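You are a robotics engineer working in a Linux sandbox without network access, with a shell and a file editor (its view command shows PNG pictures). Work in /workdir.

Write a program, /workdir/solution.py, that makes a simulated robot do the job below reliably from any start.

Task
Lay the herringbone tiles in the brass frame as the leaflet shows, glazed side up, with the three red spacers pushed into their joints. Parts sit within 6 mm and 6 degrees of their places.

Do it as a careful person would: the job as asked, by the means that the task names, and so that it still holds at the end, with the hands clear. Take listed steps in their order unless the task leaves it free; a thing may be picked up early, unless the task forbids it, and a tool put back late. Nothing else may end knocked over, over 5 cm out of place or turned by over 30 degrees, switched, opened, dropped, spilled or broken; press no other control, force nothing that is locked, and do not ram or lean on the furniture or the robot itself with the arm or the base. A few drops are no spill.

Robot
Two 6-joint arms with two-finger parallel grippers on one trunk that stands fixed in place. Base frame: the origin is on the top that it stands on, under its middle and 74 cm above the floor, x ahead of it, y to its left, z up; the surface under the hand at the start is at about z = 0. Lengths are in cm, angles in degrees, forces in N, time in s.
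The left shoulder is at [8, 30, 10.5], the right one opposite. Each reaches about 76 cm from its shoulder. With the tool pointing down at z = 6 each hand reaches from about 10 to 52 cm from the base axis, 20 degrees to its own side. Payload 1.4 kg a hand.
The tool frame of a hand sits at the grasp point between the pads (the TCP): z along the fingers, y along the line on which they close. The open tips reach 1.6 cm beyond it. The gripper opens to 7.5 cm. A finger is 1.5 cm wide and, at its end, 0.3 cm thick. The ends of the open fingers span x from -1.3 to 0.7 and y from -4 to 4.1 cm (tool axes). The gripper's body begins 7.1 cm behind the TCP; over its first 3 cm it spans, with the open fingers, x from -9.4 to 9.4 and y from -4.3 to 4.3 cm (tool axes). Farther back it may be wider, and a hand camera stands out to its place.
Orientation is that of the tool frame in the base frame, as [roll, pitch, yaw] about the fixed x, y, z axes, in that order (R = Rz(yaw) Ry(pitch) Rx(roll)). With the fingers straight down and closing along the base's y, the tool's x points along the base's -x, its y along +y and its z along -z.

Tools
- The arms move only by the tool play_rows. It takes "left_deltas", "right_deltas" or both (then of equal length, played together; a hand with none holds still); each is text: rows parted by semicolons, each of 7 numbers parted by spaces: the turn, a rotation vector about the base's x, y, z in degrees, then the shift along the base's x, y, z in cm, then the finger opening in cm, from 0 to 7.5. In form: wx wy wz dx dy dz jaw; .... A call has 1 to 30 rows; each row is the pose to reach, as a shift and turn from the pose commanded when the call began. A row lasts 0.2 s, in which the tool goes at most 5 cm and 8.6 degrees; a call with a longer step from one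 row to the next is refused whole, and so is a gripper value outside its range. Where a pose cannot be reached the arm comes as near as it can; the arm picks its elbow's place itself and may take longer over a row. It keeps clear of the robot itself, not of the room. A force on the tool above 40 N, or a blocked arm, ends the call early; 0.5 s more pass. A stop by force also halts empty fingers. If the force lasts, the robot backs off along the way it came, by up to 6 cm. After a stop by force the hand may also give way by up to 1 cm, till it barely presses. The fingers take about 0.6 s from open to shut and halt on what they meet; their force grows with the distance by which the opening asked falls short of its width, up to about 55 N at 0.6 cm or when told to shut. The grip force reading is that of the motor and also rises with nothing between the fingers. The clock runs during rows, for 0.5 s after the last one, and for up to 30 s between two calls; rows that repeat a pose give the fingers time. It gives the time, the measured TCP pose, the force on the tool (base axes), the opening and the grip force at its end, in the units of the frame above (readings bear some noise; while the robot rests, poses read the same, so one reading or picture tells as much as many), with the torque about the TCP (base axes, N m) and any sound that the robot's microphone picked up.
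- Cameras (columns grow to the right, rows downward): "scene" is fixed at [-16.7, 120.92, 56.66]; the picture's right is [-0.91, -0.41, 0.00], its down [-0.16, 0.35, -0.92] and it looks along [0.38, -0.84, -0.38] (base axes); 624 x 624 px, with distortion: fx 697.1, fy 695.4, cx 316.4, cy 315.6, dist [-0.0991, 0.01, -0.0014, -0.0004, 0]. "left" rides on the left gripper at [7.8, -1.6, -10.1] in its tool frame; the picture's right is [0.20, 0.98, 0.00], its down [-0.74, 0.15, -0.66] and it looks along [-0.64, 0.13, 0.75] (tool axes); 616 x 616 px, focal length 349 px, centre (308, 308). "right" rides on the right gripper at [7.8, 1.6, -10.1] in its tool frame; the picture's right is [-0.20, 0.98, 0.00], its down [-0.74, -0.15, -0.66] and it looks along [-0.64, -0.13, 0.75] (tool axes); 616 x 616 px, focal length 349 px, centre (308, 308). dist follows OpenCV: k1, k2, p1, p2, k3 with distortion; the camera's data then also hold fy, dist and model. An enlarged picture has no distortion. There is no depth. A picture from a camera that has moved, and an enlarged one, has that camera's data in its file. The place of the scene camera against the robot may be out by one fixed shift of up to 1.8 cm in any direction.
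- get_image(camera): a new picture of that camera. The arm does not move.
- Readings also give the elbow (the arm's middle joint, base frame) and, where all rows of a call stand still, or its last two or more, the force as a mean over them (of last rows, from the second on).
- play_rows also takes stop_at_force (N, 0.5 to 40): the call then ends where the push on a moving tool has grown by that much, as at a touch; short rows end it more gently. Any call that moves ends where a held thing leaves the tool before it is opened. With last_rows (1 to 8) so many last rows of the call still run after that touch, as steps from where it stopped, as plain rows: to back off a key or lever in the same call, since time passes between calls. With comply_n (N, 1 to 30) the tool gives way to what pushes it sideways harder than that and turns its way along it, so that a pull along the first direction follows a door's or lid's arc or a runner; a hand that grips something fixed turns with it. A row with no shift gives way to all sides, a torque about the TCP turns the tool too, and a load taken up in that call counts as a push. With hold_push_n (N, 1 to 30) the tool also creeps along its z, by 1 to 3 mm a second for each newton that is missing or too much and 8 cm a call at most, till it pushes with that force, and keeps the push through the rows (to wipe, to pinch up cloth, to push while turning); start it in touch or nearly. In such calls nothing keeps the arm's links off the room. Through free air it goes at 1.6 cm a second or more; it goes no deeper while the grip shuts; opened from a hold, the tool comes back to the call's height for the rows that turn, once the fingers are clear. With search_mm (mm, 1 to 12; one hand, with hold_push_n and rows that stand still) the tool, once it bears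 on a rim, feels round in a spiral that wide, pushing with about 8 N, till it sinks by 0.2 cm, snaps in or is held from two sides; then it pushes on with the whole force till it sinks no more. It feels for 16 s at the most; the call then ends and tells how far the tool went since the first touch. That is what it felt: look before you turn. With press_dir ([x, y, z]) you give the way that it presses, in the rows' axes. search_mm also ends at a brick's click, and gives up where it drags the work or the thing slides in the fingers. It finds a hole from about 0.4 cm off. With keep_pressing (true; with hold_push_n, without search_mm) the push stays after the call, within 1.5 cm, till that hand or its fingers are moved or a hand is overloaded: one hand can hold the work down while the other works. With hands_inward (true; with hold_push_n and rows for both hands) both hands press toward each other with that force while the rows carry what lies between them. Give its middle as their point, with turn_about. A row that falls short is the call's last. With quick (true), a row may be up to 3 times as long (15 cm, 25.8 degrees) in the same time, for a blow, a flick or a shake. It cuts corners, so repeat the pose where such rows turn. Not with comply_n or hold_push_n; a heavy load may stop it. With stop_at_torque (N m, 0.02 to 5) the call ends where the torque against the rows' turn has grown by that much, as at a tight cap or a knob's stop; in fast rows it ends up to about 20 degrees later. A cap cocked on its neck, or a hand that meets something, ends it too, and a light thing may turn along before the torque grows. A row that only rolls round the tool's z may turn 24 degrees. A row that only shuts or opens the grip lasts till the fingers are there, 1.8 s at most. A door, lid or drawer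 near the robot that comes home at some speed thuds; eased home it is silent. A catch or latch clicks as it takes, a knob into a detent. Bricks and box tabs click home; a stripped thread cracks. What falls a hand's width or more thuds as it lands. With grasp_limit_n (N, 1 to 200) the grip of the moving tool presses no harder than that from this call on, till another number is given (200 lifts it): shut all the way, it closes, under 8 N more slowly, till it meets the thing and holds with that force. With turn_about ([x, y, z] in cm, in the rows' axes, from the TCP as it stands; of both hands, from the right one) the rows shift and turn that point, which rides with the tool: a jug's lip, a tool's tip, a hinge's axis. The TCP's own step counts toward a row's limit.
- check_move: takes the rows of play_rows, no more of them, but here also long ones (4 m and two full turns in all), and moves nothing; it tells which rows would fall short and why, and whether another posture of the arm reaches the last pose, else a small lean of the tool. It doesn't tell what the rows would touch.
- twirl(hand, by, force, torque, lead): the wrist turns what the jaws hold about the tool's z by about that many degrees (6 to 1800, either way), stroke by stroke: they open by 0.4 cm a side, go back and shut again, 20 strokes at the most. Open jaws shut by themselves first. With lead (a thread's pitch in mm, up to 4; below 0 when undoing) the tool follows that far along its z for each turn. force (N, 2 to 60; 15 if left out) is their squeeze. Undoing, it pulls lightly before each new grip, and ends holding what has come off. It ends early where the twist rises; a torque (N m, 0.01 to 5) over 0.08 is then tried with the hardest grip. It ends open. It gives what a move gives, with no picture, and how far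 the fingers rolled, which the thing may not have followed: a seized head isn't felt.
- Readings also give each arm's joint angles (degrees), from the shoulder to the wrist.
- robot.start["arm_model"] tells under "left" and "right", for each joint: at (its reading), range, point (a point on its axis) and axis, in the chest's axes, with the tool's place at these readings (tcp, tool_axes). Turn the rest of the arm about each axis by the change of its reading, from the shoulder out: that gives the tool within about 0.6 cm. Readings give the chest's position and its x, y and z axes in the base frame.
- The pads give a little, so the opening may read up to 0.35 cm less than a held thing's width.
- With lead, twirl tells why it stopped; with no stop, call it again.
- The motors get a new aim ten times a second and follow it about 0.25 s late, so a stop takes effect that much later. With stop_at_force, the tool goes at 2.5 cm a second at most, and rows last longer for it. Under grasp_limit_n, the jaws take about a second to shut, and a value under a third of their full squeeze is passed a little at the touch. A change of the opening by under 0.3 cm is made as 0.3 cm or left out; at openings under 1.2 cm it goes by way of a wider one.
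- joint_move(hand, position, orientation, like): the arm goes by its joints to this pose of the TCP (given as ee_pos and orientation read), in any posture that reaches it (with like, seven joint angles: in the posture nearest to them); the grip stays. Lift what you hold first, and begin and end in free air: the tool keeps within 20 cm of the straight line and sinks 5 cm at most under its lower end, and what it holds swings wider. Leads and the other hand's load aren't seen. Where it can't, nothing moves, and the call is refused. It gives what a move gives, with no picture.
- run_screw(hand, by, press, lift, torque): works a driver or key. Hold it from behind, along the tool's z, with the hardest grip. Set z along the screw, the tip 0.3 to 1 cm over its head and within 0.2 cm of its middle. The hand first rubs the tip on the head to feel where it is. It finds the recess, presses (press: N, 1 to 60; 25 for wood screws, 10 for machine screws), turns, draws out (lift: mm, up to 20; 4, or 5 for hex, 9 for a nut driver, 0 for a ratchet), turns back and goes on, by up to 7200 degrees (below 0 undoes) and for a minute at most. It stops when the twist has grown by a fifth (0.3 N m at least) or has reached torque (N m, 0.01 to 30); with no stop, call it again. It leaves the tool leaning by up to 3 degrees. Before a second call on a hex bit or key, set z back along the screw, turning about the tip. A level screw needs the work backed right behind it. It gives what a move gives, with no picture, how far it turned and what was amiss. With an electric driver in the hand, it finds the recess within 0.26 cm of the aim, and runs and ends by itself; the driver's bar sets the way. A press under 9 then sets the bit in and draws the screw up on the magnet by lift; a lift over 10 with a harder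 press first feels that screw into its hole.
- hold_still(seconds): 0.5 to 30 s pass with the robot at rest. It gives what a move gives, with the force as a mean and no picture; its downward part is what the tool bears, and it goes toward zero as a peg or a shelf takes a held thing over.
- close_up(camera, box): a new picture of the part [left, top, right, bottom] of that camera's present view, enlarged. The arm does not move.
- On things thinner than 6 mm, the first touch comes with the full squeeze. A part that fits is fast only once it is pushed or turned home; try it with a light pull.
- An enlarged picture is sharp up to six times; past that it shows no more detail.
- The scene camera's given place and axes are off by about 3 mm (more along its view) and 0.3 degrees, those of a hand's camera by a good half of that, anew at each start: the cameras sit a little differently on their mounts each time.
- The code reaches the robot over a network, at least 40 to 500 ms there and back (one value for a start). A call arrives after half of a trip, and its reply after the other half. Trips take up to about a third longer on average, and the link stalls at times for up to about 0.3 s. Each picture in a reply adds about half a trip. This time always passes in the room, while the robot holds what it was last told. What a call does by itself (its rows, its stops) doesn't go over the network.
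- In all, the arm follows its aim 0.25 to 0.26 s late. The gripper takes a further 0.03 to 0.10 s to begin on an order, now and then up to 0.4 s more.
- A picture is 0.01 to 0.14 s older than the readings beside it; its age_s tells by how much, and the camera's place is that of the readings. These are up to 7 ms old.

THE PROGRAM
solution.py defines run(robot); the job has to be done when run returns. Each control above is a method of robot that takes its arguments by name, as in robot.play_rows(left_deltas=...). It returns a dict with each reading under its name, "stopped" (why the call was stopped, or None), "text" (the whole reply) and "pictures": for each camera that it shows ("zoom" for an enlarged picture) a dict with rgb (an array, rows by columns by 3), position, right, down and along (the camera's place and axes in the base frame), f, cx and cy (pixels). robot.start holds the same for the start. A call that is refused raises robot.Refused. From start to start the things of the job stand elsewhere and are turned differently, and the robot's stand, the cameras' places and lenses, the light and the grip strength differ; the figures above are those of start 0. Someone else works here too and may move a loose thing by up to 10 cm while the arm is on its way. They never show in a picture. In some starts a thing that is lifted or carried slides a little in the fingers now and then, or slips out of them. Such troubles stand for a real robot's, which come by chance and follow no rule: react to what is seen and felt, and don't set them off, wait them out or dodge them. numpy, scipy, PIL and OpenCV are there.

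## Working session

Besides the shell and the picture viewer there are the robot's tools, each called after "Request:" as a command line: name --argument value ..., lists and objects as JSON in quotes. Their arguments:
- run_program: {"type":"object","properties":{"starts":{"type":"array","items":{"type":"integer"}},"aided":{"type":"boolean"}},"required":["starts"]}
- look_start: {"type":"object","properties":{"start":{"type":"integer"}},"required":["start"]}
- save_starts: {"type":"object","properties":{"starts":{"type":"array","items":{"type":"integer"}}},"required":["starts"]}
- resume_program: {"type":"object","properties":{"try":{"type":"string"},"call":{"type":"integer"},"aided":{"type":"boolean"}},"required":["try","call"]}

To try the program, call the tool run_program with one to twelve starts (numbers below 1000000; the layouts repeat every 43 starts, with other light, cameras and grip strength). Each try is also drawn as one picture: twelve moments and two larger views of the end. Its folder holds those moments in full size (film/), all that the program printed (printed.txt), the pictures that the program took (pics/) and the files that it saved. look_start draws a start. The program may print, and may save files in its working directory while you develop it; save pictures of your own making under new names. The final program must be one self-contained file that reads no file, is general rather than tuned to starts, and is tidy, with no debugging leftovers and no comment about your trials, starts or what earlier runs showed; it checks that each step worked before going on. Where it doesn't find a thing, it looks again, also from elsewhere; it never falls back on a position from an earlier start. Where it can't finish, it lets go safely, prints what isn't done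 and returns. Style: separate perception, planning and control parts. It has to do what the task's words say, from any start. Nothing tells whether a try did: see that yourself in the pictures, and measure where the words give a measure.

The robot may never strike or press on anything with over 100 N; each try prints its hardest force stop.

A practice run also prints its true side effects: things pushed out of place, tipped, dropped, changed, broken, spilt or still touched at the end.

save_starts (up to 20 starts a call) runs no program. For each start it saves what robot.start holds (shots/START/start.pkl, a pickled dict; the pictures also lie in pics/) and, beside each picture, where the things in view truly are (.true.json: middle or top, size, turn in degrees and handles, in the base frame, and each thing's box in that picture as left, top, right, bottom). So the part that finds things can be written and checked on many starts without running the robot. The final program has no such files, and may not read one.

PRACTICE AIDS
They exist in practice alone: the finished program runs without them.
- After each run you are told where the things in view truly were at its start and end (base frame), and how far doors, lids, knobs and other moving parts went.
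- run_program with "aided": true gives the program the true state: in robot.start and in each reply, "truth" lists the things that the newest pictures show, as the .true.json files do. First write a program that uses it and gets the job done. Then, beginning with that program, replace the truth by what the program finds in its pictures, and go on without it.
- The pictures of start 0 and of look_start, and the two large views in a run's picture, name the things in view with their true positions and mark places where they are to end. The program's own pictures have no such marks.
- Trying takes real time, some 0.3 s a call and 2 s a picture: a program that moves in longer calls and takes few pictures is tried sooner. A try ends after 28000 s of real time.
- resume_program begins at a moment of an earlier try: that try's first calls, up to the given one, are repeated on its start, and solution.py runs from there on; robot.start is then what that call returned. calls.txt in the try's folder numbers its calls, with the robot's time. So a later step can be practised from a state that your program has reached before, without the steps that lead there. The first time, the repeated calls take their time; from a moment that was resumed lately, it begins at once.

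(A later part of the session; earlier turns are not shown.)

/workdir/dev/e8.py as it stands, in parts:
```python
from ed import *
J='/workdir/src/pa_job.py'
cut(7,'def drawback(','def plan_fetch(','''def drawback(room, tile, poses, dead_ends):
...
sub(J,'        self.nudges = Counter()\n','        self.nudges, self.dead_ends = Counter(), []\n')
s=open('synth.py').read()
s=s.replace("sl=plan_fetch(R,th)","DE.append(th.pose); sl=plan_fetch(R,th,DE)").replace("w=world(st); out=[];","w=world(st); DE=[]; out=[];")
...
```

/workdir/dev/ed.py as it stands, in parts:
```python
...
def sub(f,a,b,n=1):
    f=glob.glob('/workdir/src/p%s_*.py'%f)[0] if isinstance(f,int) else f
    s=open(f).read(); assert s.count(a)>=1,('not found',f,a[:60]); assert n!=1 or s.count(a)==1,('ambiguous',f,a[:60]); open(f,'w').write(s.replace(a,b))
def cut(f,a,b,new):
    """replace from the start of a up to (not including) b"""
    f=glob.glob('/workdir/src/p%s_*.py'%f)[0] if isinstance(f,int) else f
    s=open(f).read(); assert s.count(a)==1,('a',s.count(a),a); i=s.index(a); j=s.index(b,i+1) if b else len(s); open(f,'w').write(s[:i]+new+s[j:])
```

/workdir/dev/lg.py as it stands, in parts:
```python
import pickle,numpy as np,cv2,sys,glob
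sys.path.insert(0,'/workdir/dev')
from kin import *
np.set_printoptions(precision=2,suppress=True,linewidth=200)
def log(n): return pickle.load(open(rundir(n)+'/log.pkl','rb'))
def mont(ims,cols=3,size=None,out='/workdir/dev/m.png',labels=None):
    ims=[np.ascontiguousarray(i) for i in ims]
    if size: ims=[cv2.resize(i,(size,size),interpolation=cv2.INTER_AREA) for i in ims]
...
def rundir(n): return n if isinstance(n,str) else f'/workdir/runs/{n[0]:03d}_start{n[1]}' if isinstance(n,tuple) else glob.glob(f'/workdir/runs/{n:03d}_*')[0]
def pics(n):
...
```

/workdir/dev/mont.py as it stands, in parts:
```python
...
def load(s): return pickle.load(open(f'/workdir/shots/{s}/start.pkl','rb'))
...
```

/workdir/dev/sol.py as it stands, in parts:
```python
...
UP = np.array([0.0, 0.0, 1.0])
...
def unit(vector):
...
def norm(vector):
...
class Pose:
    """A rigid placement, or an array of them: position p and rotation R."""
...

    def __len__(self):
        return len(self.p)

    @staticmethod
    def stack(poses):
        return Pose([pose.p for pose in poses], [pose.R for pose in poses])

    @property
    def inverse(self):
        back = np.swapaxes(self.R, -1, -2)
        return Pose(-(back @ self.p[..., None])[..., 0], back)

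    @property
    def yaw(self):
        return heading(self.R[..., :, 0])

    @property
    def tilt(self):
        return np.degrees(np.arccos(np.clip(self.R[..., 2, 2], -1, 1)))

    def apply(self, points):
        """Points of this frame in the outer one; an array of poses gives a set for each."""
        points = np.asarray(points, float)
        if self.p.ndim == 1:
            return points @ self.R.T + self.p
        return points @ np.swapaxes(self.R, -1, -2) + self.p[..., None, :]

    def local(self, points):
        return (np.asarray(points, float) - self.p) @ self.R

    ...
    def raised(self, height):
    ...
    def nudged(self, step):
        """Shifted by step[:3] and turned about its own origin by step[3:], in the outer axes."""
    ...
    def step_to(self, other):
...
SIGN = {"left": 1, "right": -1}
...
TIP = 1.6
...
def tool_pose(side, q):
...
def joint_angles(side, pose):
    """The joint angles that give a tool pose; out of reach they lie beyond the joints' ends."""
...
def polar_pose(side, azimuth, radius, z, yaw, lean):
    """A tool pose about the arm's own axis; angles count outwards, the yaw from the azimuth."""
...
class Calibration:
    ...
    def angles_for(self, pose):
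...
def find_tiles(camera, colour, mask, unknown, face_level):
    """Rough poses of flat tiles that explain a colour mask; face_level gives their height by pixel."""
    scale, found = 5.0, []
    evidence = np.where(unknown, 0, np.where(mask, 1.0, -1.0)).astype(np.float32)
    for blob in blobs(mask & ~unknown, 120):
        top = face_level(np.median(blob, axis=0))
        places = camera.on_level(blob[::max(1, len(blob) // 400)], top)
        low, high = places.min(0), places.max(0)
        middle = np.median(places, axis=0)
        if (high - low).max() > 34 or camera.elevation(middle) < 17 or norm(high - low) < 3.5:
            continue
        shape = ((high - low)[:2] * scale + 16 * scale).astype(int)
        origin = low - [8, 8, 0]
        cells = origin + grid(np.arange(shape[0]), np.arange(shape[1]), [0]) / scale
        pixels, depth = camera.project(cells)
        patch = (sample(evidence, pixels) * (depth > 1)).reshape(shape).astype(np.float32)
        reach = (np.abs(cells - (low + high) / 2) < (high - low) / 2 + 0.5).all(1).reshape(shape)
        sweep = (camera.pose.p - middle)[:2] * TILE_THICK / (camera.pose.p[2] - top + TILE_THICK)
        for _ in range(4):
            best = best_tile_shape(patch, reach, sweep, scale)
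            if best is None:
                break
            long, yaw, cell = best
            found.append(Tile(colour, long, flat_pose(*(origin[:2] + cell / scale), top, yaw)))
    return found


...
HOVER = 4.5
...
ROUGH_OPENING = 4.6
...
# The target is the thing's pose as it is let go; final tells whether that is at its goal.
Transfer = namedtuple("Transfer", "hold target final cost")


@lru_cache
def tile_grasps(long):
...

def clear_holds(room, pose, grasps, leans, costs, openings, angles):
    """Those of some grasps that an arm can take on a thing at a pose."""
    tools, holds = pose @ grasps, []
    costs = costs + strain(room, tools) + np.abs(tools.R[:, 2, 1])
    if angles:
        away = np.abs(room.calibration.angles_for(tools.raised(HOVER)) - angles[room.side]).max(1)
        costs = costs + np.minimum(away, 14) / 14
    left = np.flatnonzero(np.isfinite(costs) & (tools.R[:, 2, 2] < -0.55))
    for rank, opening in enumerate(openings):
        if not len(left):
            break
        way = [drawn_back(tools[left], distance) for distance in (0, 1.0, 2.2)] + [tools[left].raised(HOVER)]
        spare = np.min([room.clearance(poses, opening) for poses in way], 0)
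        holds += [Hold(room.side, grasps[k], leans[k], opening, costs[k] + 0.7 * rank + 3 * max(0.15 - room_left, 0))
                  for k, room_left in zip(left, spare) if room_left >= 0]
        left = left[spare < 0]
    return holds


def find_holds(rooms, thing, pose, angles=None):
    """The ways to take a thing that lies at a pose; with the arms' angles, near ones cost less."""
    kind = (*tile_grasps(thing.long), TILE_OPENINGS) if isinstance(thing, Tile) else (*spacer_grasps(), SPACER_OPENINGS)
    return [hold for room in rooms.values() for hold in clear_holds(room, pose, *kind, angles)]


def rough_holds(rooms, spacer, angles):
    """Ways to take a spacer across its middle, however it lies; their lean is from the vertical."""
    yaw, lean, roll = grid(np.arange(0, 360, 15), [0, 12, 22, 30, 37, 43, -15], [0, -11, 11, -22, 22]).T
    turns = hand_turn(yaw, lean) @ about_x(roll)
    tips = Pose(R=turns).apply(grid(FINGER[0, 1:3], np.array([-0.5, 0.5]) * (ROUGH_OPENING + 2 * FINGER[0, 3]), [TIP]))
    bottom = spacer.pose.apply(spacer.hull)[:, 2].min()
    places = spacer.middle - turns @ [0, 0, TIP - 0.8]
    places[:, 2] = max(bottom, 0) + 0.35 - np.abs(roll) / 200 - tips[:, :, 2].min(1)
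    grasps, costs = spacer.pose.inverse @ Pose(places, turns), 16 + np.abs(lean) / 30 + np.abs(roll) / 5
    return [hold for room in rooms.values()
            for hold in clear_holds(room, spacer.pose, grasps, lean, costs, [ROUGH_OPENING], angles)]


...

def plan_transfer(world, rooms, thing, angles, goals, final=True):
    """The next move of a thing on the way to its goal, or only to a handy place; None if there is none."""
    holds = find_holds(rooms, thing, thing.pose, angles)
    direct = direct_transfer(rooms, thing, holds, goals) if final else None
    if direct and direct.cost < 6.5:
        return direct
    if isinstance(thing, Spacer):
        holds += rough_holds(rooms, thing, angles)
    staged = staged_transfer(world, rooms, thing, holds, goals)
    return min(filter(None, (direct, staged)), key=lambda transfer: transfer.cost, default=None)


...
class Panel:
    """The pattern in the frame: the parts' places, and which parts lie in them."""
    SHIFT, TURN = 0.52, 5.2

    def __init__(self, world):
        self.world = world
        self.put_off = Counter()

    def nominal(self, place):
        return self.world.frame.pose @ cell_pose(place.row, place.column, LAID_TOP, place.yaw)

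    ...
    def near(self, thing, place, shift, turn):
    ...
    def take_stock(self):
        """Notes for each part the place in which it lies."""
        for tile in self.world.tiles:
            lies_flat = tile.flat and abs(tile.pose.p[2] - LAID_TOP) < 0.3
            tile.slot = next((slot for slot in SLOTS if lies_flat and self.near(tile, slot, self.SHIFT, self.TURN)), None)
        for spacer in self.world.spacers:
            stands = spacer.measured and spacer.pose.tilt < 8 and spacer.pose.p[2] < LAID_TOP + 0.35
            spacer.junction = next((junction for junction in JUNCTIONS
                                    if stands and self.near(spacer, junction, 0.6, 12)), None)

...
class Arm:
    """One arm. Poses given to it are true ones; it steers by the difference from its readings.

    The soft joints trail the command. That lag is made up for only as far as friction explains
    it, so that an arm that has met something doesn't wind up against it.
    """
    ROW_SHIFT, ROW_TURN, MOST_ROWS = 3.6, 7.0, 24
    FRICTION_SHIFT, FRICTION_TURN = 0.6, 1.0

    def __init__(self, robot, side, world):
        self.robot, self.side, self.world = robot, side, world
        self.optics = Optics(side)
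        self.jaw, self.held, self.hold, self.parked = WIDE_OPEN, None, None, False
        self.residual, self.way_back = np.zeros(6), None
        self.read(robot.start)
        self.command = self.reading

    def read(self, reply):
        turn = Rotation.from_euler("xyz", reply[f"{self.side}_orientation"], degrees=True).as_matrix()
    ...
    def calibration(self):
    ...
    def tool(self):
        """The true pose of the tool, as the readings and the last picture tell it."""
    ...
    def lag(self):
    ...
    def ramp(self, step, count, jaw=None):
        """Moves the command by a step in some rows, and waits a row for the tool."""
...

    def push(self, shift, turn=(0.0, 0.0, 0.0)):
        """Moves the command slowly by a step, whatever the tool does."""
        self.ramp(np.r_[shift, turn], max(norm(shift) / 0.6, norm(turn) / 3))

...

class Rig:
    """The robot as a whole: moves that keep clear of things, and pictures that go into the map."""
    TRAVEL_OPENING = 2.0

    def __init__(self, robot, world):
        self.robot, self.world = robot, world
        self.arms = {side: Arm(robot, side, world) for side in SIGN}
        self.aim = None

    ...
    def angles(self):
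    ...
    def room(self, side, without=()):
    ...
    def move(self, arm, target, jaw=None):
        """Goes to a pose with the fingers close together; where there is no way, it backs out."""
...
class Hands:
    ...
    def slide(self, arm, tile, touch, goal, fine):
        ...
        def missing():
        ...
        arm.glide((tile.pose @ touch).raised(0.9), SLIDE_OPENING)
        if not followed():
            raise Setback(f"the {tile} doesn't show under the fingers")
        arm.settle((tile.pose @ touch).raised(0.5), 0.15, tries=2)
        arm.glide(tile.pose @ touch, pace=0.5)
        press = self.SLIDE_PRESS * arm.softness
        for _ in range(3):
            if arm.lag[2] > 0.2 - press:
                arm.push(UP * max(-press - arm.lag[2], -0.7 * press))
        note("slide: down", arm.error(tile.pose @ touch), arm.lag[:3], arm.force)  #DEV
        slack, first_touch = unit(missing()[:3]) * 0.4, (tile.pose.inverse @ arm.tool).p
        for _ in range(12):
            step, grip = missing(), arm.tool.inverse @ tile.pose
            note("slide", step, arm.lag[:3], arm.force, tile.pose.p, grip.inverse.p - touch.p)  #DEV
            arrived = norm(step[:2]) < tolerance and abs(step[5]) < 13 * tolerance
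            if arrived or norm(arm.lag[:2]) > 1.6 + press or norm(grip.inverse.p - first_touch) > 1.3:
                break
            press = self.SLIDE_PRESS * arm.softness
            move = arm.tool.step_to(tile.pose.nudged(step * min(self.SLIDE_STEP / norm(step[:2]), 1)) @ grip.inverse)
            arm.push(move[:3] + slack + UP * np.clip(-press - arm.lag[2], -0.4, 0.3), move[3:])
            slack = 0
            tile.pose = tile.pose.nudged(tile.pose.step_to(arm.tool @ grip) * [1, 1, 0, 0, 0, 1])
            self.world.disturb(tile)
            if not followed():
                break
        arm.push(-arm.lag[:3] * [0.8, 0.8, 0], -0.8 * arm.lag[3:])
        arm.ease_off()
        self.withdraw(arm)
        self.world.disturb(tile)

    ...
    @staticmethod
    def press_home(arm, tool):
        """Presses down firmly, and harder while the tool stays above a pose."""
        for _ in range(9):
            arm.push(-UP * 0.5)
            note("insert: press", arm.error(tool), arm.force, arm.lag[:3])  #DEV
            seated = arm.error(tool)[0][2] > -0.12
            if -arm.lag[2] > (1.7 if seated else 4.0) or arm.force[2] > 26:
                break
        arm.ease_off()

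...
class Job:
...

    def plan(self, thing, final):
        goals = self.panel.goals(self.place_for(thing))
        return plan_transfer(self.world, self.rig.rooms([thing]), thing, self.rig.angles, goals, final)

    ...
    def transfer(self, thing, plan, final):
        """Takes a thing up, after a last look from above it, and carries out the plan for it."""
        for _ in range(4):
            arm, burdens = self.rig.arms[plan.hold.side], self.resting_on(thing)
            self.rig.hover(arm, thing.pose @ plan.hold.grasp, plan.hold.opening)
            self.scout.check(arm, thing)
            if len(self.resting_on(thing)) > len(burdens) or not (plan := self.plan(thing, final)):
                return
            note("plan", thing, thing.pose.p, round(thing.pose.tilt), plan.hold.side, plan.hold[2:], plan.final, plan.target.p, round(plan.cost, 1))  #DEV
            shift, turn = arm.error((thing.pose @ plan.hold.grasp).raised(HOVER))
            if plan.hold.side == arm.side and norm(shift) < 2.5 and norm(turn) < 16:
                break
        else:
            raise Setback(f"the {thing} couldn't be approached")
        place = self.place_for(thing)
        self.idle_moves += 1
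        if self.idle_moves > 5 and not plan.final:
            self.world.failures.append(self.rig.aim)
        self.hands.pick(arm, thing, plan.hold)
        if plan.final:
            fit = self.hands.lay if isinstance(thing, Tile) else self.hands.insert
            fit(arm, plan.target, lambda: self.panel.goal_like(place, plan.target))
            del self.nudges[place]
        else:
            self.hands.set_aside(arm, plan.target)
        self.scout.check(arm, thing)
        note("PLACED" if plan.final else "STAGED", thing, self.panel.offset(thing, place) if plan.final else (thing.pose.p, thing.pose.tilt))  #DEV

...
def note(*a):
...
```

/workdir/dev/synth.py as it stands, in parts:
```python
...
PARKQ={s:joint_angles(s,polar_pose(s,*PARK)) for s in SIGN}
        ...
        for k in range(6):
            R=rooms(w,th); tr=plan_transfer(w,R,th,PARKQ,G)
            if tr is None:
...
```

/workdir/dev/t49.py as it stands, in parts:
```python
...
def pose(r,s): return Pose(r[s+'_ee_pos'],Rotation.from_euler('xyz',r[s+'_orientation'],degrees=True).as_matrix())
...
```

```bash
cd /workdir/dev; cat > e9.py <<'E'
from ed import *
J='/workdir/src/pa_job.py'
sub(8,'''    FRICTION_SHIFT, FRICTION_TURN = 0.6, 1.0
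''','''    FRICTION_SHIFT, FRICTION_TURN = 0.6, 1.0
    # How much each joint gives to a torque, in relation to the first.
    COMPLIANCE = np.array([1, 1, 1, 2.5, 7, 7])
''')
sub(8,'''    @property
    def friction_lag(self):''','''    @property
    def give(self):
        """The step that the tool makes when a force from straight below lifts it by 1 cm."""
        moved = tool_pose(self.side, self.q + 0.1 * np.eye(6))
        levers = moved.apply([UP * TIP])[:, 0, 2] - self.reading.apply(UP * TIP)[2]
        step = (self.COMPLIANCE * levers) @ [self.reading.step_to(moved[joint]) for joint in range(6)]
        return step / step[2]

    @property
    def windup(self):
        """The part of the lag that doesn't come from pressing straight down."""
        return self.lag - self.give * self.lag[2]

    @property
    def friction_lag(self):''')
cut(8,'    def push(self, shift, turn','class Rig:','''    def push(self, step):
        """Moves the command slowly by a step, whatever the tool does."""
        self.ramp(step, max(norm(step[:3]) / 0.6, norm(step[3:]) / 3))

    def ease_off(self):
        """Takes back the part of the command that only presses on something."""
        if norm(self.lag[:3]) > 0.45:
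            self.push(-self.lag * (1 - 0.2 / norm(self.lag[:3])))


''')
sub(9,'arm.push(UP * max(-press - arm.lag[2], -0.7 * press))','arm.push(arm.give * max(-press - arm.lag[2], -0.7 * press))')
sub(9,'slack, first_touch = unit(missing()[:3]) * 0.4,','slack, first_touch = np.r_[unit(missing()[:3]) * 0.4, 0, 0, 0],')
sub(9,'norm(arm.lag[:2]) > 1.6 + press or','norm(arm.windup[:2]) > 1.4 + press or')
sub(9,'arm.push(move[:3] + slack + UP * np.clip(-press - arm.lag[2], -0.4, 0.3), move[3:])','arm.push(move + slack + arm.give * np.clip(-press - arm.lag[2], -0.4, 0.3))')
sub(9,'arm.push(-arm.lag[:3] * [0.8, 0.8, 0], -0.8 * arm.lag[3:])','arm.push(-0.8 * arm.windup)')
sub(9,'note("slide", step, arm.lag[:3],','note("slide", step, arm.windup[:2], arm.lag[2],')
cut(9,'    def press_home(arm, tool):','            note("insert: press"','''    def press_home(arm, tool):
        """Presses straight down firmly, and harder while the tool stays above a pose."""
        for _ in range(9):
            arm.push(arm.tool.step_to(tool) * [0.6, 0.6, 0, 0.3, 0.3, 0] - 0.5 * arm.give)
''')
sub(7,'self.near(spacer, junction, 0.6, 12)','self.near(spacer, junction, self.SHIFT, self.TURN)')
sub(7,'SHIFT, TURN = 0.52, 5.2','SHIFT, TURN = 0.5, 5.2')
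# stance
sub(7,'''Transfer = namedtuple("Transfer", "hold target final cost")
''','''Transfer = namedtuple("Transfer", "hold target final cost")
# The arms' present angles, and what it costs to go elsewhere for a hold.
Stance = namedtuple("Stance", "angles inertia")
''')
sub(7,'''    if angles:
        away = np.abs(room.calibration.angles_for(tools.raised(HOVER)) - angles[room.side]).max(1)
        costs = costs + np.minimum(away, 14) / 14''','''    if stance:
        away = np.abs(room.calibration.angles_for(tools.raised(HOVER)) - stance.angles[room.side]).max(1)
        costs = costs + np.minimum(away, 14) / 14 + (stance.inertia - 1) * (away > 14)''')
s=open('/workdir/src/p7_transfers.py').read()
for a,b in (('openings, angles):','openings, stance):'),('pose, angles=None):','pose, stance=None):'),("; with the arms' angles, near ones cost less.","; given a stance, near ones cost less."),('*kind, angles)','*kind, stance)'),('spacer, angles):','spacer, stance):'),('[ROUGH_OPENING], angles)','[ROUGH_OPENING], stance)'),('thing, angles, goals','thing, stance, goals'),('thing.pose, angles)','thing.pose, stance)'),('rough_holds(rooms, thing, angles)','rough_holds(rooms, thing, stance)')):
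    assert a in s,a; s=s.replace(a,b)
open('/workdir/src/p7_transfers.py','w').write(s)
sub(J,'def plan(self, thing, final):','def plan(self, thing, final, inertia=1):')
sub(J,'thing, self.rig.angles, goals, final)','thing, Stance(self.rig.angles, inertia), goals, final)')
sub(J,'''        for _ in range(4):
            arm, burdens''','''        for inertia in (1, 3, 12, 40):
            arm, burdens''')
sub(J,'not (plan := self.plan(thing, final)):','not (plan := self.plan(thing, final, inertia)):')
s=open('synth.py').read().replace("th,PARKQ,G)","th,Stance(PARKQ,1),G)"); open('synth.py','w').write(s)
E
python e9.py; grep -n "\.push(" ../src/*.py | cut -c1-150; ./build.sh dev; OMP_NUM_THREADS=1 python synth.py 12 13; python - <<'E'
from sol import *
np.set_printoptions(precision=2,suppress=True)
class R: start={}
for pp in ((0,33,2,0,0),(0,33,2,90,-30),(0,57,2,0,36),(0,45,2,60,14),(0,20,2,0,0)):
    a=Arm.__new__(Arm); a.side='left'; a.reading=polar_pose('left',*pp); a.q=joint_angles('left',a.reading); print(pp,a.give)
E
```

```text
../src/p8_control.py:148:            self.push(-self.lag * (1 - 0.2 / norm(self.lag[:3])))
../src/p9_hands.py:156:                arm.push(arm.give * max(-press - arm.lag[2], -0.7 * press))
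../src/p9_hands.py:167:            arm.push(move + slack + arm.give * np.clip(-press - arm.lag[2], -0.4, 0.3))
../src/p9_hands.py:173:        arm.push(-0.8 * arm.windup)
../src/p9_hands.py:295:            arm.push(arm.tool.step_to(tool) * [0.6, 0.6, 0, 0.3, 0.3, 0] - 0.5 * arm.give)
12 l16 r8 T(r59,s,d8,l43,c0.5)l24r8 r8 r16 r8 l8 r0 l0 r0 S0:l15 S108:l78>30,r0 S30:l15 5s
(0, 33, 2, 0, 0) [ 0.45  0.    1.    0.   -1.63 -0.  ]
(0, 33, 2, 90, -30) [ 0.47 -0.37  1.   -1.8  -1.53  0.44]
(0, 57, 2, 0, 36) [ 0.44  0.    1.    0.   -1.49  0.  ]
(0, 45, 2, 60, 14) [ 0.46  0.01  1.    0.03 -1.62  0.  ]
(0, 20, 2, 0, 0) [ 0.74  0.    1.    0.01 -2.04 -0.  ]
```

Request:
run_program --starts '[15,14,42,28,16,18]' --aided true

```text
start 15: the program ran to its end; ended at 2468 s after 1832 calls; force stops 0; side effects: none; picture: runs/022_start15/film.png
truly, at the start (base frame, cm): long teal tile middle [1.0, 11.8, 0.6], turned -18.0 degrees; long teal tile middle [19.8, 32.6, 0.6], turned -46.0 degrees; long teal tile middle [-4.5, 21.5, 0.6], turned -172.0 degrees; square teal tile middle [18.4, 20.9, 0.6], turned -145.0 degrees; square teal tile middle [15.7, 43.8, 0.6], turned -179.0 degrees; long white tile middle [-0.6, -16.2, 0.6], turned -107.0 degrees; long white tile middle [13.7, -17.6, 0.6], turned -9.0 degrees; long white tile middle [24.0, -42.3, 0.6], turned -150.0 degrees; square white tile middle [27.1, -30.9, 0.6], turned 36.0 degrees; square white tile middle [30.9, -16.5, 0.6], turned 52.0 degrees; red tile spacer middle [40.4, 31.6, 1.4], turned -5.0 degrees; red tile spacer middle [13.2, 4.1, 2.7], turned 176.0 degrees; red tile spacer middle [24.3, 1.0, 2.7], turned -45.0 degrees; thinset carton middle [52.0, 46.0, 7.0], turned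 -82.0 degrees; leaflet middle [49.1, 0.3, 13.3], turned -94.0 degrees
truly, at the end (base frame, cm): long teal tile middle [36.0, 45.3, 0.6], turned -151.0 degrees; long teal tile middle [23.8, 41.5, 0.6], turned -174.0 degrees; long teal tile middle [-4.5, 21.5, 0.6], turned -172.0 degrees; square teal tile middle [27.4, 7.6, 1.8], turned 180.0 degrees; long white tile middle [-0.6, -16.2, 0.6], turned -107.0 degrees; long white tile middle [16.7, -16.9, 0.6], turned -9.0 degrees; long white tile middle [24.9, 2.6, 1.8], turned 1.0 degrees; square white tile middle [27.1, -30.9, 0.6], turned 36.0 degrees; square white tile middle [27.8, -2.6, 1.8], turned 90.0 degrees; red tile spacer middle [40.4, 31.6, 1.4], turned -5.0 degrees; red tile spacer middle [13.2, 4.1, 2.7], turned 176.0 degrees; thinset carton middle [52.0, 46.0, 7.0], turned -82.0 degrees
Not done: the teal tile at row 1.5, column 3.0; the white tile at row 2.0, column 0.5; the teal tile at row 2.5, column 2.0; the white tile at row 3.0, column 3.5; the teal tile at row 3.5, column 1.0; the white tile at row 3.5, column 2.5; the spacer at row 1, column 1; the spacer at row 2, column 2; the spacer at row 3, column 3. Last trouble: the long teal tile doesn't go down into its place.
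calls 1832 pictures 480 cpu 338 setbacks 46 nudges 1

start 14: the program ran to its end; ended at 3054 s after 2001 calls; force stops 0; side effects: none; picture: runs/022_start14/film.png
truly, at the start (base frame, cm): long teal tile middle [8.2, 10.9, 0.6], turned -93.0 degrees; long teal tile middle [39.2, 46.5, 0.6], turned -6.0 degrees; long teal tile middle [15.2, 34.1, 0.6], turned 100.0 degrees; square teal tile middle [59.8, 25.8, 0.6], turned -120.0 degrees; square teal tile middle [36.5, 26.1, 0.6], turned 86.0 degrees; long white tile middle [25.6, -10.9, 0.6], turned 173.0 degrees; long white tile middle [24.9, -28.3, 0.6], turned 15.0 degrees; long white tile middle [34.4, -39.7, 0.6], turned -142.0 degrees; square white tile middle [45.1, -22.4, 0.6], turned -134.0 degrees; square white tile middle [46.3, -30.7, 0.6], turned 175.0 degrees; red tile spacer middle [41.2, 34.9, 1.4], turned -149.0 degrees; red tile spacer middle [48.1, 19.1, 1.4], turned 13.0 degrees; red tile spacer middle [39.1, 39.9, 1.2], turned 135.0 degrees; leaflet middle [63.1, -8.4, 13.3], turned -84.0 degrees; thinset carton middle [67.0, 51.0, 7.0], turned -82.0 degrees
truly, at the end (base frame, cm): long teal tile middle [37.6, -0.2, 1.8], turned -90.0 degrees; long teal tile middle [32.5, 4.9, 1.8], turned 89.0 degrees; square teal tile middle [42.8, 12.6, 1.8], turned 90.0 degrees; long white tile middle [29.9, -2.8, 1.8], turned -180.0 degrees; long white tile middle [35.2, 12.5, 1.8], turned -179.0 degrees; long white tile middle [40.3, 7.4, 1.8], turned 180.0 degrees; red tile spacer middle [35.1, 4.9, 3.0], turned -91.0 degrees; red tile spacer middle [40.3, 10.0, 3.0], turned 0.0 degrees; red tile spacer middle [39.4, 39.7, 1.2], turned 128.0 degrees
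Not done: the spacer at row 3, column 3. Last trouble: not found: spacer.
calls 2001 pictures 486 cpu 277 setbacks 16 nudges 6

start 42: the program ran to its end; ended at 2319 s after 1834 calls; force stops 0; side effects: none; picture: runs/022_start42/film.png
truly, at the start (base frame, cm): long teal tile middle [17.0, -23.6, 0.6], turned 83.0 degrees; long teal tile middle [35.2, 6.7, 0.6], turned 87.0 degrees; long teal tile middle [9.5, -9.3, 0.6], turned 169.0 degrees; square teal tile middle [63.8, -7.1, 0.6], turned -128.0 degrees; square teal tile middle [62.0, 2.2, 0.6], turned -175.0 degrees; long white tile middle [33.8, -43.6, 0.6], turned 129.0 degrees; long white tile middle [4.9, -46.3, 0.6], turned -30.0 degrees; long white tile middle [27.9, -55.8, 0.6], turned 79.0 degrees; square white tile middle [45.3, -41.1, 0.6], turned -123.0 degrees; square white tile middle [17.9, -71.9, 0.6], turned -105.0 degrees; red tile spacer middle [41.1, -24.7, 2.7], turned -119.0 degrees; red tile spacer middle [29.0, 2.0, 1.4], turned 176.0 degrees; red tile spacer middle [38.9, 11.3, 1.2], turned -94.0 degrees; leaflet middle [65.3, -38.1, 13.3], turned -91.0 degrees; thinset carton middle [67.0, 21.0, 7.0], turned -82.0 degrees; toe kick clip middle [14.6, 59.9, 1.2], turned -84.0 degrees
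truly, at the end (base frame, cm): long teal tile middle [17.0, -23.6, 0.6], turned 83.0 degrees; long teal tile middle [35.2, 6.7, 0.6], turned 87.0 degrees; long teal tile middle [9.5, -9.3, 0.6], turned 169.0 degrees; square teal tile middle [42.4, -32.9, 1.8], turned -90.0 degrees; square teal tile middle [42.6, -17.6, 1.8], turned -90.0 degrees; long white tile middle [26.2, -46.8, 0.6], turned 61.0 degrees; long white tile middle [4.9, -46.3, 0.6], turned -30.0 degrees; long white tile middle [16.8, -58.0, 0.6], turned 110.0 degrees; square white tile middle [42.5, -28.0, 1.8], turned 90.0 degrees; square white tile middle [17.9, -71.9, 0.6], turned -105.0 degrees; red tile spacer middle [43.8, -25.0, 2.7], turned 146.0 degrees; red tile spacer middle [29.0, 2.0, 1.4], turned 176.0 degrees; red tile spacer middle [38.9, 11.3, 1.2], turned -94.0 degrees; toe kick clip middle [14.6, 59.9, 1.2], turned -84.0 degrees; toe kick clip middle [5.1, 60.0, 1.2], turned -90.0 degrees
Not done: the white tile at row 1.0, column 1.5; the teal tile at row 1.5, column 3.0; the white tile at row 2.0, column 0.5; the teal tile at row 2.5, column 2.0; the white tile at row 3.0, column 3.5; the teal tile at row 3.5, column 1.0; the white tile at row 3.5, column 2.5; the spacer at row 1, column 1; the spacer at row 2, column 2; the spacer at row 3, column 3. Last trouble: the parts are being moved about without progress.
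calls 1834 pictures 471 cpu 341 setbacks 40 nudges 0

start 28: the program ran to its end; ended at 2652 s after 1762 calls; force stops 2, the hardest at 40 N; side effects: none; picture: runs/022_start28/film.png
truly, at the start (base frame, cm): long teal tile middle [47.3, 37.3, 0.6], turned 81.0 degrees; long teal tile middle [61.9, 14.6, 0.6], turned -119.0 degrees; long teal tile middle [43.6, 21.2, 0.6], turned 80.0 degrees; square teal tile middle [25.1, 47.3, 0.6], turned 102.0 degrees; square teal tile middle [65.4, 25.1, 0.6], turned 151.0 degrees; long white tile middle [15.9, -22.5, 0.6], turned 96.0 degrees; long white tile middle [52.4, -46.0, 0.6], turned -117.0 degrees; long white tile middle [12.4, -42.1, 0.6], turned 49.0 degrees; square white tile middle [40.9, -35.2, 0.6], turned 13.0 degrees; square white tile middle [15.8, 0.7, 0.6], turned -20.0 degrees; red tile spacer middle [49.0, 10.3, 1.4], turned -44.0 degrees; red tile spacer middle [27.0, 9.9, 1.2], turned 52.0 degrees; red tile spacer middle [45.0, 24.3, 2.3], turned -67.0 degrees; leaflet middle [62.4, -15.4, 13.3], turned -83.0 degrees; thinset carton middle [67.0, 41.0, 7.0], turned -82.0 degrees
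truly, at the end (base frame, cm): long teal tile middle [37.6, -10.1, 1.8], turned -89.0 degrees; long teal tile middle [27.4, -0.1, 1.8], turned 89.0 degrees; long teal tile middle [32.4, -4.9, 1.8], turned -89.0 degrees; square teal tile middle [42.8, 2.6, 1.8], turned 90.0 degrees; long white tile middle [40.1, -2.4, 1.8], turned 0.0 degrees; long white tile middle [29.9, -12.5, 1.8], turned 1.0 degrees; long white tile middle [35.1, 2.8, 1.8], turned 180.0 degrees; square white tile middle [27.5, -7.6, 1.8], turned 90.0 degrees; square white tile middle [42.8, -7.8, 1.8], turned 0.0 degrees; red tile spacer middle [35.0, -5.1, 3.0], turned -89.0 degrees; red tile spacer middle [40.2, 0.1, 3.0], turned -2.0 degrees; red tile spacer middle [33.0, -8.2, 3.6], turned 123.0 degrees; toe kick clip middle [14.6, 79.9, 1.2], turned -84.0 degrees; toe kick clip middle [5.1, 80.0, 1.2], turned -90.0 degrees
Not done: the spacer at row 2, column 2; the spacer at row 3, column 3. Last trouble: the left arm is held up on its way.
calls 1762 pictures 402 cpu 196 setbacks 46 nudges 5

start 16: the program ran to its end; ended at 2541 s after 1865 calls; force stops 0; side effects: none; picture: runs/022_start16/film.png
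truly, at the start (base frame, cm): long teal tile middle [14.5, -6.9, 0.6], turned -122.0 degrees; long teal tile middle [60.8, 12.6, 0.6], turned 67.0 degrees; square teal tile middle [34.8, 6.7, 0.6], turned -32.0 degrees; square teal tile middle [35.4, 22.1, 0.6], turned -91.0 degrees; long white tile middle [36.3, -34.6, 0.6], turned 168.0 degrees; long white tile middle [20.1, -39.8, 0.6], turned 161.0 degrees; long white tile middle [14.9, -52.2, 0.6], turned -127.0 degrees; square white tile middle [43.9, -43.7, 0.6], turned 174.0 degrees; square white tile middle [30.6, -48.8, 0.6], turned 9.0 degrees; red tile spacer middle [34.2, 5.3, 2.5], turned -133.0 degrees; red tile spacer middle [40.6, -15.3, 2.7], turned -113.0 degrees; red tile spacer middle [42.7, 9.9, 1.4], turned -25.0 degrees; leaflet middle [62.0, -31.5, 13.3], turned -93.0 degrees; thinset carton middle [67.0, 31.0, 7.0], turned -82.0 degrees
truly, at the end (base frame, cm): long teal tile middle [32.9, -41.7, 0.6], turned 156.0 degrees; long teal tile middle [14.6, 3.8, 0.6], turned 77.0 degrees; long teal tile middle [60.8, 12.6, 0.6], turned 67.0 degrees; square teal tile middle [42.8, -22.8, 1.8], turned -90.0 degrees; square teal tile middle [42.7, -7.2, 1.8], turned -92.0 degrees; long white tile middle [40.0, -11.9, 1.8], turned 173.0 degrees; long white tile middle [20.1, -39.8, 0.6], turned 161.0 degrees; long white tile middle [14.9, -52.2, 0.6], turned -127.0 degrees; square white tile middle [43.9, -43.7, 0.6], turned 174.0 degrees; square white tile middle [42.7, -17.7, 1.8], turned 88.0 degrees; red tile spacer middle [42.7, -21.6, 3.6], turned -168.0 degrees; red tile spacer middle [38.9, -15.3, 2.5], turned -175.0 degrees; red tile spacer middle [42.7, 9.9, 1.4], turned -25.0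 degrees
Not done: the teal tile at row 1.5, column 3.0; the white tile at row 2.0, column 0.5; the teal tile at row 2.5, column 2.0; the white tile at row 3.0, column 3.5; the teal tile at row 3.5, column 1.0; the white tile at row 3.5, column 2.5; the spacer at row 1, column 1; the spacer at row 2, column 2; the spacer at row 3, column 3. Last trouble: the parts are being moved about without progress.
calls 1865 pictures 506 cpu 215 setbacks 35 nudges 13

start 18: the program ran to its end; ended at 2391 s after 1792 calls; force stops 1, the hardest at 40 N; side effects: none; picture: runs/022_start18/film.png
truly, at the start (base frame, cm): long teal tile middle [26.8, 5.3, 0.6], turned 99.0 degrees; long teal tile middle [62.2, 15.0, 0.6], turned 44.0 degrees; long teal tile middle [19.3, 29.2, 0.6], turned 50.0 degrees; square teal tile middle [34.9, 24.0, 0.6], turned -109.0 degrees; square teal tile middle [15.4, 11.1, 0.6], turned -76.0 degrees; long white tile middle [31.3, -33.9, 0.6], turned 88.0 degrees; long white tile middle [14.3, -46.7, 0.6], turned -15.0 degrees; long white tile middle [41.2, -60.9, 0.6], turned 156.0 degrees; square white tile middle [55.6, -45.0, 0.6], turned 45.0 degrees; square white tile middle [46.5, -41.2, 0.6], turned -142.0 degrees; red tile spacer middle [36.7, -19.0, 2.7], turned -24.0 degrees; red tile spacer middle [40.8, -10.6, 2.7], turned 86.0 degrees; leaflet middle [62.3, -15.4, 13.3], turned -86.0 degrees; thinset carton middle [67.0, 31.0, 7.0], turned -82.0 degrees
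truly, at the end (base frame, cm): long teal tile middle [30.7, -44.7, 0.6], turned -30.0 degrees; long teal tile middle [19.3, 29.2, 0.6], turned 50.0 degrees; square teal tile middle [42.9, -22.5, 1.8], turned 0.0 degrees; square teal tile middle [42.6, -7.4, 1.8], turned -179.0 degrees; long white tile middle [40.1, -12.5, 1.8], turned 1.0 degrees; long white tile middle [14.3, -46.7, 0.6], turned -15.0 degrees; long white tile middle [41.2, -60.9, 0.6], turned 156.0 degrees; square white tile middle [55.6, -45.0, 0.6], turned 45.0 degrees; square white tile middle [42.8, -17.5, 1.8], turned -90.0 degrees; red tile spacer middle [39.3, -23.7, 2.4], turned 69.0 degrees; red tile spacer middle [31.3, -12.8, 2.5], turned -115.0 degrees; red tile spacer middle [38.5, 5.0, 1.4], turned -65.0 degrees; toe kick clip middle [14.6, 69.9, 1.2], turned -84.0 degrees; toe kick clip middle [5.1, 70.0, 1.2], turned -90.0 degrees
Not done: the teal tile at row 1.5, column 3.0; the white tile at row 2.0, column 0.5; the teal tile at row 2.5, column 2.0; the white tile at row 3.0, column 3.5; the teal tile at row 3.5, column 1.0; the white tile at row 3.5, column 2.5; the spacer at row 1, column 1; the spacer at row 2, column 2; the spacer at row 3, column 3. Last trouble: the parts are being moved about without progress.
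calls 1792 pictures 465 cpu 278 setbacks 41 nudges 0
```

```bash
cd /workdir/dev; for s in 15 14 42 28 16 18; do echo == $s; grep SETBACK ../runs/022_start$s/notes.txt | sed 's/^\[[^]]*\] SETBACK //' | cut -c1-90 | sort | uniq -c | sort -rn | head -6; done; sed -n 1,60p ../runs/022_start18/notes.txt | cut -c1-170
```

```text
== 15
     32 the long teal tile doesn't go down into its place
      5 the spacer doesn't show where it was
      3 the long teal tile can't be laid as it is held
      1 the long white tile doesn't show where it was
      1 the long white tile doesn't go down into its place
      1 the long white tile can't be laid as it is held
== 14
      7 the left arm stopped (left hand out of reach, approached as far as the arm can)
      4 the fingers didn't close on the spacer
      3 the spacer doesn't show where it was
      2 the fingers don't get down beside the long teal tile
== 42
     27 the long white tile doesn't go down into its place
      6 the long white tile can't be laid as it is held
      2 the right arm stopped (right hand out of reach, approached as far as the arm can)
      2 the long white tile doesn't show between the fingers
      1 the square white tile doesn't go down into its place
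      1 the spacer doesn't show where it was
== 28
     26 the right arm stopped (right hand out of reach, approached as far as the arm can)
      9 the spacer doesn't show where it was
      3 the right arm stopped (stopped in row 2 (right hand): the arm was blocked (arm near the ro
      2 no clear way for the left arm
      1 the right arm stopped (stopped in row 1 (right hand): the arm was blocked (arm near the ro
      1 the left arm stopped (stopped in row 12 (left hand): the force on the tool passed its limi
== 16
     18 the long teal tile doesn't go down into its place
      7 the spacer doesn't show where it was
      5 the long teal tile can't be laid as it is held
      2 the square white tile doesn't go down into its place
      2 the long teal tile doesn't show where it was
      1 the right arm stopped (stopped in row 5 (right hand): the held thing left the tool; the co
== 18
     33 the long teal tile doesn't go down into its place
      4 the spacer doesn't show where it was
      1 the right arm stopped (stopped in row 4 (right hand): the held thing left the tool; the co
      1 the right arm stopped (stopped in row 3 (right hand): the force on the tool passed its lim
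      1 the right arm stopped (stopped in row 11 (right hand): the held thing left the tool; the c
      1 the long teal tile can't be laid as it is held
[0 p0] STEP 0
[42 p20] STEP 1
[42 p20] SETBACK the spacer doesn't show where it was
[42 p20] STEP 2
[45 p21] search [ 36. -18.   1.] right 475
[45 p21] STEP 3
[49 p22] search [ 47.75 -17.5    1.  ] right 462
[49 p22] STEP 4
[53 p23] search [ 35.77 -28.85   1.  ] right 448
[53 p23] STEP 5
[57 p24] search [ 29. -11.   1.] right 434
[57 p24] STEP 6
[61 p25] search [ 25.5 -22.5   1. ] right 428
[61 p25] STEP 7
[65 p26] search [40.5 -7.5  1. ] right 504
[65 p26] STEP 8
[69 p27] search [42. -9.  1.] right 471
[69 p27] STEP 9
[73 p28] search [30.86 -8.57  1.  ] right 455
[73 p28] STEP 10
[77 p29] search [ 43.09 -20.73   1.  ] right 443
[77 p29] STEP 11
[81 p30] search [44.67  0.67  1.  ] right 427
[81 p30] STEP 12
[85 p31] search [ 51.  -13.5   1. ] right 425
[85 p31] STEP 13
[89 p32] search [33.  0.  1.] right 423
[89 p32] STEP 14
[93 p33] search [ 32. -19.   1.] right 420
[93 p33] STEP 15
[93 p33] SETBACK the spacer doesn't show where it was
[93 p33] STEP 16
[97 p34] search [ 33. -12.   1.] right 471
[97 p34] STEP 17
[101 p35] search [ 22.2 -12.    1. ] right 453
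[101 p35] STEP 18
[105 p36] search [39.82 -4.36  1.  ] right 441
[105 p36] STEP 19
[109 p37] search [ 29.67 -22.67   1.  ] right 428
[109 p37] STEP 20
[113 p38] search [29. -2.  1.] right 425
[113 p38] STEP 21
[117 p39] search [ 40. -19.   1.] right 421
[117 p39] STEP 22
[121 p40] search [ 19.5 -19.5   1. ] right 419
[121 p40] STEP 23
[125 p41] search [19.5 -4.5  1. ] right 417
[125 p41] STEP 24
[129 p42] plan square teal tile [15.04 11.55  1.1 ] 0 right 8.0 6.4 0.18 True [42.96 -6.3   3.07] 0.5
[133 p42] pick: first [ 0.01 -0.15 -0.43] [-0.33 -0.06 -0.07] [ 0.2 -1.3  0.6]
[136 p42] pick: down [-0.01  0.01 -0.04] [0.17 0.01 0.13] [0.7 5.9 1. ]
[137 p42] pick: shut [-0.02  0.08  0.1 ] [0.26 0.04 0.23] 4.7
[141 p43] held True [-0.05 -0.04  0.99] [ 5.94  6.35 89.59] residual [ 0.    0.1   0.01 -0.14  0.01  0.15]
[143 p44] held True [-0.06 -0.02  1.02] [ 6.38  5.3  90.01] residual [-0.07  0.07  0.04 -0.13  0.05  0.07]
[143 p44] lay: align 3.85 [0.09 0.13 0.23] [1.09 0.27 0.53] [0.02 0.18 0.28]
[147 p45] held True [-0.07 -0.03  1.02] [ 6.37  5.55 90.1 ] residual [-0.04  0.08  0.04 -0.22  0.08  0.02]
[147 p45] lay: align 3.85 [-0.08 -0.09 -0.17] [-0.15  0.1   0.1 ] [0.11 0.01 0.15]
[151 p46] held True [-0.07 -0.03  1.03] [ 6.17  5.31 89.98] residual [-0.05  0.05  0.03 -0.23  0.08 -0.  ]
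[151 p46] lay: align 3.85 [0.09 0.05 0.15] [ 0.13  0.09 -0.38] [ 0.07 -0.03 -0.01]
[155 p47] held True [-0.08 -0.02  1.03] [ 6.43  5.43 90.08] residual [-0.02 -0.    0.05 -0.18  0.05 -0.1 ]
```

```bash
cd /workdir/dev; cat > t50.py <<'E'
import sys
from rp import *
np.set_printoptions(precision=1,suppress=True,linewidth=200)
def pose(r,s): return Pose(r[s+'_ee_pos'],Rotation.from_euler('xyz',r[s+'_orientation'],degrees=True).as_matrix())
run=int(sys.argv[1])
for st in map(int,sys.argv[2:]):
    start,L=pickle.load(open(rundir((run,st))+'/log.pkl','rb')); cmd={s:pose(start,s) for s in SIGN}; n=0; last=None
    for k,(name,kw,r) in enumerate(L):
        if name!='play_rows' or 'refused' in r: continue
        s='left' if 'left_deltas' in kw else 'right'; c0=cmd[s]
        v=np.array(kw[s+'_deltas'].split(';')[-1].split(),float); cmd[s]=cmd[s].nudged(np.r_[v[3:6],v[:3]])
        key=[x for x in r if 'out of reach' in x]
        if r['stopped'] or key:
            q=joint_angles(s,pose(r,s))
            if last is None or np.abs(q-last).max()>3: print(st,k,s,'from',joint_angles(s,c0),'want',joint_angles(s,cmd[s]),cmd[s].p,'got',q,pose(r,s).p,'\n      ',(r['stopped'] or '')[:150],[str(r[x])[:160] for x in key])
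            last=q; cmd[s]=pose(r,s)
E
OMP_NUM_THREADS=1 python t50.py 22 14 42 28 | cut -c1-260 | head -50
```

```text
14 358 left from [-68.1  -7.7 140.9  64.4  76.6  29.4] want [-68.1  -7.2 141.2  63.7  76.6  29.2] [15.2 36.9  3.2] got [-68.5  -8.2 140.6  64.9  76.7  29.1] [15.1 37.   3.6] 
        ["row 2 (row 2: the arm would meet the robot's body; short by 0.3 cm and 0.0 degrees)"]
14 447 left from [ -36.1  -36.4  142.1   76.2   73.6 -102. ] want [ -36.9  -35.8  148.9   70.2   74.  -102.8] [15.1 36.2  3.3] got [ -35.9  -37.1  141.7   75.1   73.5 -101.7] [16.3 36.7  6.6] 
        ["row 1 (row 1: the arm would meet the robot's body; short by 1.1 cm and 0.0 degrees)"]
14 484 left from [-62.1  -4.6 138.   64.7  77.6  31.7] want [-62.4  -3.1 139.9  61.2  77.5  31.4] [16.3 37.1  2.3] got [-64.6  -6.3 141.9  61.7  76.8  29.9] [15.7 36.5  2.5] 
        ["row 2 (row 2: the arm would meet the robot's body; short by 0.3 cm and 0.0 degrees)"]
42 1282 right from [-108.2  -29.4  141.4   65.8   82.1  101.1] want [-109.1  -26.4  147.3   56.9   81.6  100.2] [  7.1 -47.3   3.5] got [-108.8  -28.2  145.4   60.7   81.6  100.4] [  7.3 -47.    4.7] 
        ["row 3 (row 3: the arm would meet the robot's body; short by 1.0 cm and 0.0 degrees)"]
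42 1289 right from [-79.  -15.  133.2  68.7  99.6 -49.3] want [-79.5 -12.9 138.6  61.3  99.5 -50.1] [  2.5 -44.7   4.1] got [-78.7 -14.2 135.2  65.7  99.7 -49. ] [  2.8 -45.    5.9] 
        ["row 1 (row 1: the arm would meet the robot's body; short by 0.5 cm and 0.0 degrees)"]
28 182 right from [ 32.4 -32.8 140.4  69.5  77.4 -63.6] want [ 31.7 -31.8 146.4  62.9  77.5 -64.6] [ 16.4 -23.9   3.6] got [ 32.2 -33.  140.6  69.3  77.4 -63.4] [ 16.4 -23.7   6.4] 
        ["row 1 (row 1: the arm would meet the robot's body; short by 1.4 cm and 0.0 degrees)"]
28 200 right from [ 30.7 -31.8 140.   72.9  84.3 -65.9] want [ 30.3 -31.2 146.8  66.6  83.9 -66.2] [ 16.  -26.7   3.6] got [ 31.3 -31.9 139.7  71.   85.3 -65.9] [ 17.5 -26.1   6.8] 
        ["row 1 (row 1: the arm would meet the robot's body; short by 0.9 cm and 0.0 degrees)"]
28 315 right from [-48.5 -23.7 142.8  65.8 108.3  81.7] want [-48.6 -22.6 145.2  62.2 108.3  81.6] [ 13.8 -40.5   2.3] got [-52.7 -28.3 145.6  63.5 107.8  76.9] [ 12.9 -40.7   3.3] 
        ["row 1 (row 1: the arm would meet the robot's body; short by 0.5 cm and 0.0 degrees)"]
28 322 right from [ -57.4  -25.3  136.5   78.5   76.7 -108.1] want [ -58.5  -23.7  142.5   71.3   76.5 -109.4] [ 12.6 -41.1   3.7] got [ -57.9  -25.1  137.3   77.2   76.6 -108.3] [ 12.8 -41.2   6.3] 
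        ["row 1 (row 1: the arm would meet the robot's body; short by 1.1 cm and 0.0 degrees)"]
28 329 right from [-51.5 -29.5 138.8  73.4 100.3  78.4] want [-51.7 -27.2 144.9  65.3 100.1  78.6] [ 14.7 -38.8   3.5] got [-51.7 -29.9 139.   73.4 100.4  77.9] [ 14.4 -38.6   6.6] 
       stopped in row 1 (right hand): the arm was blocked (arm near the robot's body); the commanded pose is now the measured one ["row 1 (row 1: the arm would meet the robot's body; short by 0.8 cm and 0.0 degrees)"]
28 335 right from [-62.9 -28.7 138.3  68.4 107.2  66.3] want [-63.  -26.9 144.2  60.7 107.3  66.1] [ 11.2 -42.7   3.6] got [-63.  -28.6 139.9  66.4 107.   66.5] [ 11.3 -42.6   5.8] 
       stopped in row 2 (right hand): the arm was blocked (arm near the robot's body); the commanded pose is now the measured one []
28 341 right from [-52.4 -29.9 138.7  72.  108.1  77.1] want [-52.3 -28.2 145.1  64.2 107.9  77.6] [ 12.9 -40.7   3.5] got [-53.1 -29.9 138.6  72.  107.9  76.5] [ 12.8 -40.7   6.7] 
        ["row 1 (row 1: the arm would meet the robot's body; short by 1.1 cm and 0.0 degrees)"]
28 348 right from [-47.1 -27.7 137.6  76.7  75.9 -97.4] want [-48.3 -26.2 144.1  69.1  75.7 -98.7] [ 14.2 -39.4   3.6] got [-48.2 -27.2 141.7  72.1  75.5 -98.3] [ 14.3 -39.4   4.8] 
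        ["row 3 (row 3: the arm would meet the robot's body; short by 1.1 cm and 0.0 degrees)"]
28 354 right from [ -58.8  -25.8  137.    76.2   84.2 -109. ] want [ -59.5  -24.3  142.9   68.6   84.  -109.4] [ 11.  -43.2   3.7] got [ -59.   -25.8  138.3   74.9   84.3 -109.4] [ 11.  -43.1   6.1] 
        ["row 1 (row 1: the arm would meet the robot's body; short by 1.0 cm and 0.0 degrees)"]
28 360 right from [ -58.2  -25.2  136.4   78.6   76.5 -108.9] want [ -58.9  -23.8  142.6   71.1   76.3 -109.8] [ 12.6 -41.1   3.7] got [ -58.2  -25.2  137.3   77.6   76.7 -108.7] [ 12.6 -41.1   6.3] 
        ["row 1 (row 1: the arm would meet the robot's body; short by 0.6 cm and 0.0 degrees)"]
28 367 right from [-30.6 -27.3 137.9  78.2 116.  100.3] want [-31.1 -26.  144.4  70.3 115.7  99.8] [ 14.5 -39.    3.8] got [-30.5 -27.  138.3  77.4 116.1 100.5] [ 14.7 -39.1   6.6] 
        ["row 1 (row 1: the arm would meet the robot's body; short by 0.8 cm and 0.0 degrees)"]
28 373 right from [-70.9 -23.5 136.8  71.   92.3  59.2] want [-70.8 -21.1 142.5  62.8  92.   59.7] [ 13.1 -40.8   3.6] got [-70.9 -24.  137.   71.   92.4  58.8] [ 12.9 -40.5   6.6] 
        ["row 1 (row 1: the arm would meet the robot's body; short by 1.0 cm and 0.0 degrees)"]
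28 380 right from [-37.9 -28.5 139.4  73.8  91.6 -87.9] want [-38.6 -27.4 145.9  66.2  91.6 -88.7] [ 12.5 -41.4   3.7] got [-37.8 -28.2 140.1  72.6  91.6 -87.7] [ 12.8 -41.5   6.4] 
        ["row 1 (row 1: the arm would meet the robot's body; short by 0.6 cm and 0.0 degrees)"]
28 387 right from [-51.8 -29.2 138.6  73.3 100.2  78.2] want [-51.5 -27.3 144.3  65.7 100.2  78.5] [ 14.7 -38.9   3.7] got [-52.2 -29.8 139.7  72.4 100.1  77.7] [ 14.4 -38.7   6.2] 
        ["row 1 (row 1: the arm would meet the robot's body; short by 1.2 cm and 0.0 degrees)"]
28 393 right from [-63.1 -28.5 138.1  68.4 107.   66.1] want [-62.3 -27.5 144.6  60.7 107.3  66.7] [ 11.3 -42.5   3.6] got [-63.2 -28.  139.2  67.  107.1  66.2] [ 11.2 -42.6   6. ] 
        ["row 1 (row 1: the arm would meet the robot's body; short by 0.4 cm and 0.0 degrees)"]
28 399 right from [-52.6 -29.7 138.6  72.  107.9  77. ] want [-53.1 -27.7 144.4  64.3 107.7  76.7] [ 12.9 -40.8   3.7] got [-52.6 -30.1 139.6  71.  108.   76.9] [ 12.9 -40.7   6.3] 
       stopped in row 2 (right hand): the arm was blocked (arm near the robot's body); the commanded pose is now the measured one []
28 406 right from [-47.6 -27.8 137.6  76.9  75.8 -97.9] want [-48.2 -26.1 144.1  69.3  75.6 -98.5] [ 14.2 -39.3   3.6] got [-47.6 -27.3 141.3  72.8  75.7 -97.8] [ 14.3 -39.3   5. ] 
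        ["row 3 (row 3: the arm would meet the robot's body; short by 1.3 cm and 0.0 degrees)"]
28 412 right from [ -59.2  -25.8  136.9   76.3   84.1 -109.4] want [ -59.7  -24.1  143.    68.3   84.1 -109.8] [ 10.9 -43.3   3.6] got [ -59.   -26.1  137.    76.3   84.  -109.2] [ 11.  -43.    6.7] 
        ["row 1 (row 1: the arm would meet the robot's body; short by 1.1 cm and 0.0 degrees)"]
28 418 right from [ -58.5  -25.2  136.3   78.7   76.5 -109.2] want [ -58.7  -23.5  142.4   71.    76.2 -109.4] [ 12.7 -41.2   3.7] got [ -58.7  -25.3  137.2   77.8   76.7 -109.4] [ 12.6 -41.2   6.4] 
        ["row 1 (row 1: the arm would meet the robot's body; short by 0.7 cm and 0.0 degrees)"]
28 424 right from [-13.9 -19.  140.8  72.9 111.1 -62.1] want [-13.7 -16.2 146.6  64.5 111.5 -61.9] [ 13.1 -41.7   4.3] got [-14.5 -17.  145.4  66.  111.1 -62.6] [ 13.2 -41.8   4.9] 
        ["row 3 (row 3: the arm would meet the robot's body; short by 0.5 cm and 0.0 degrees)"]
```

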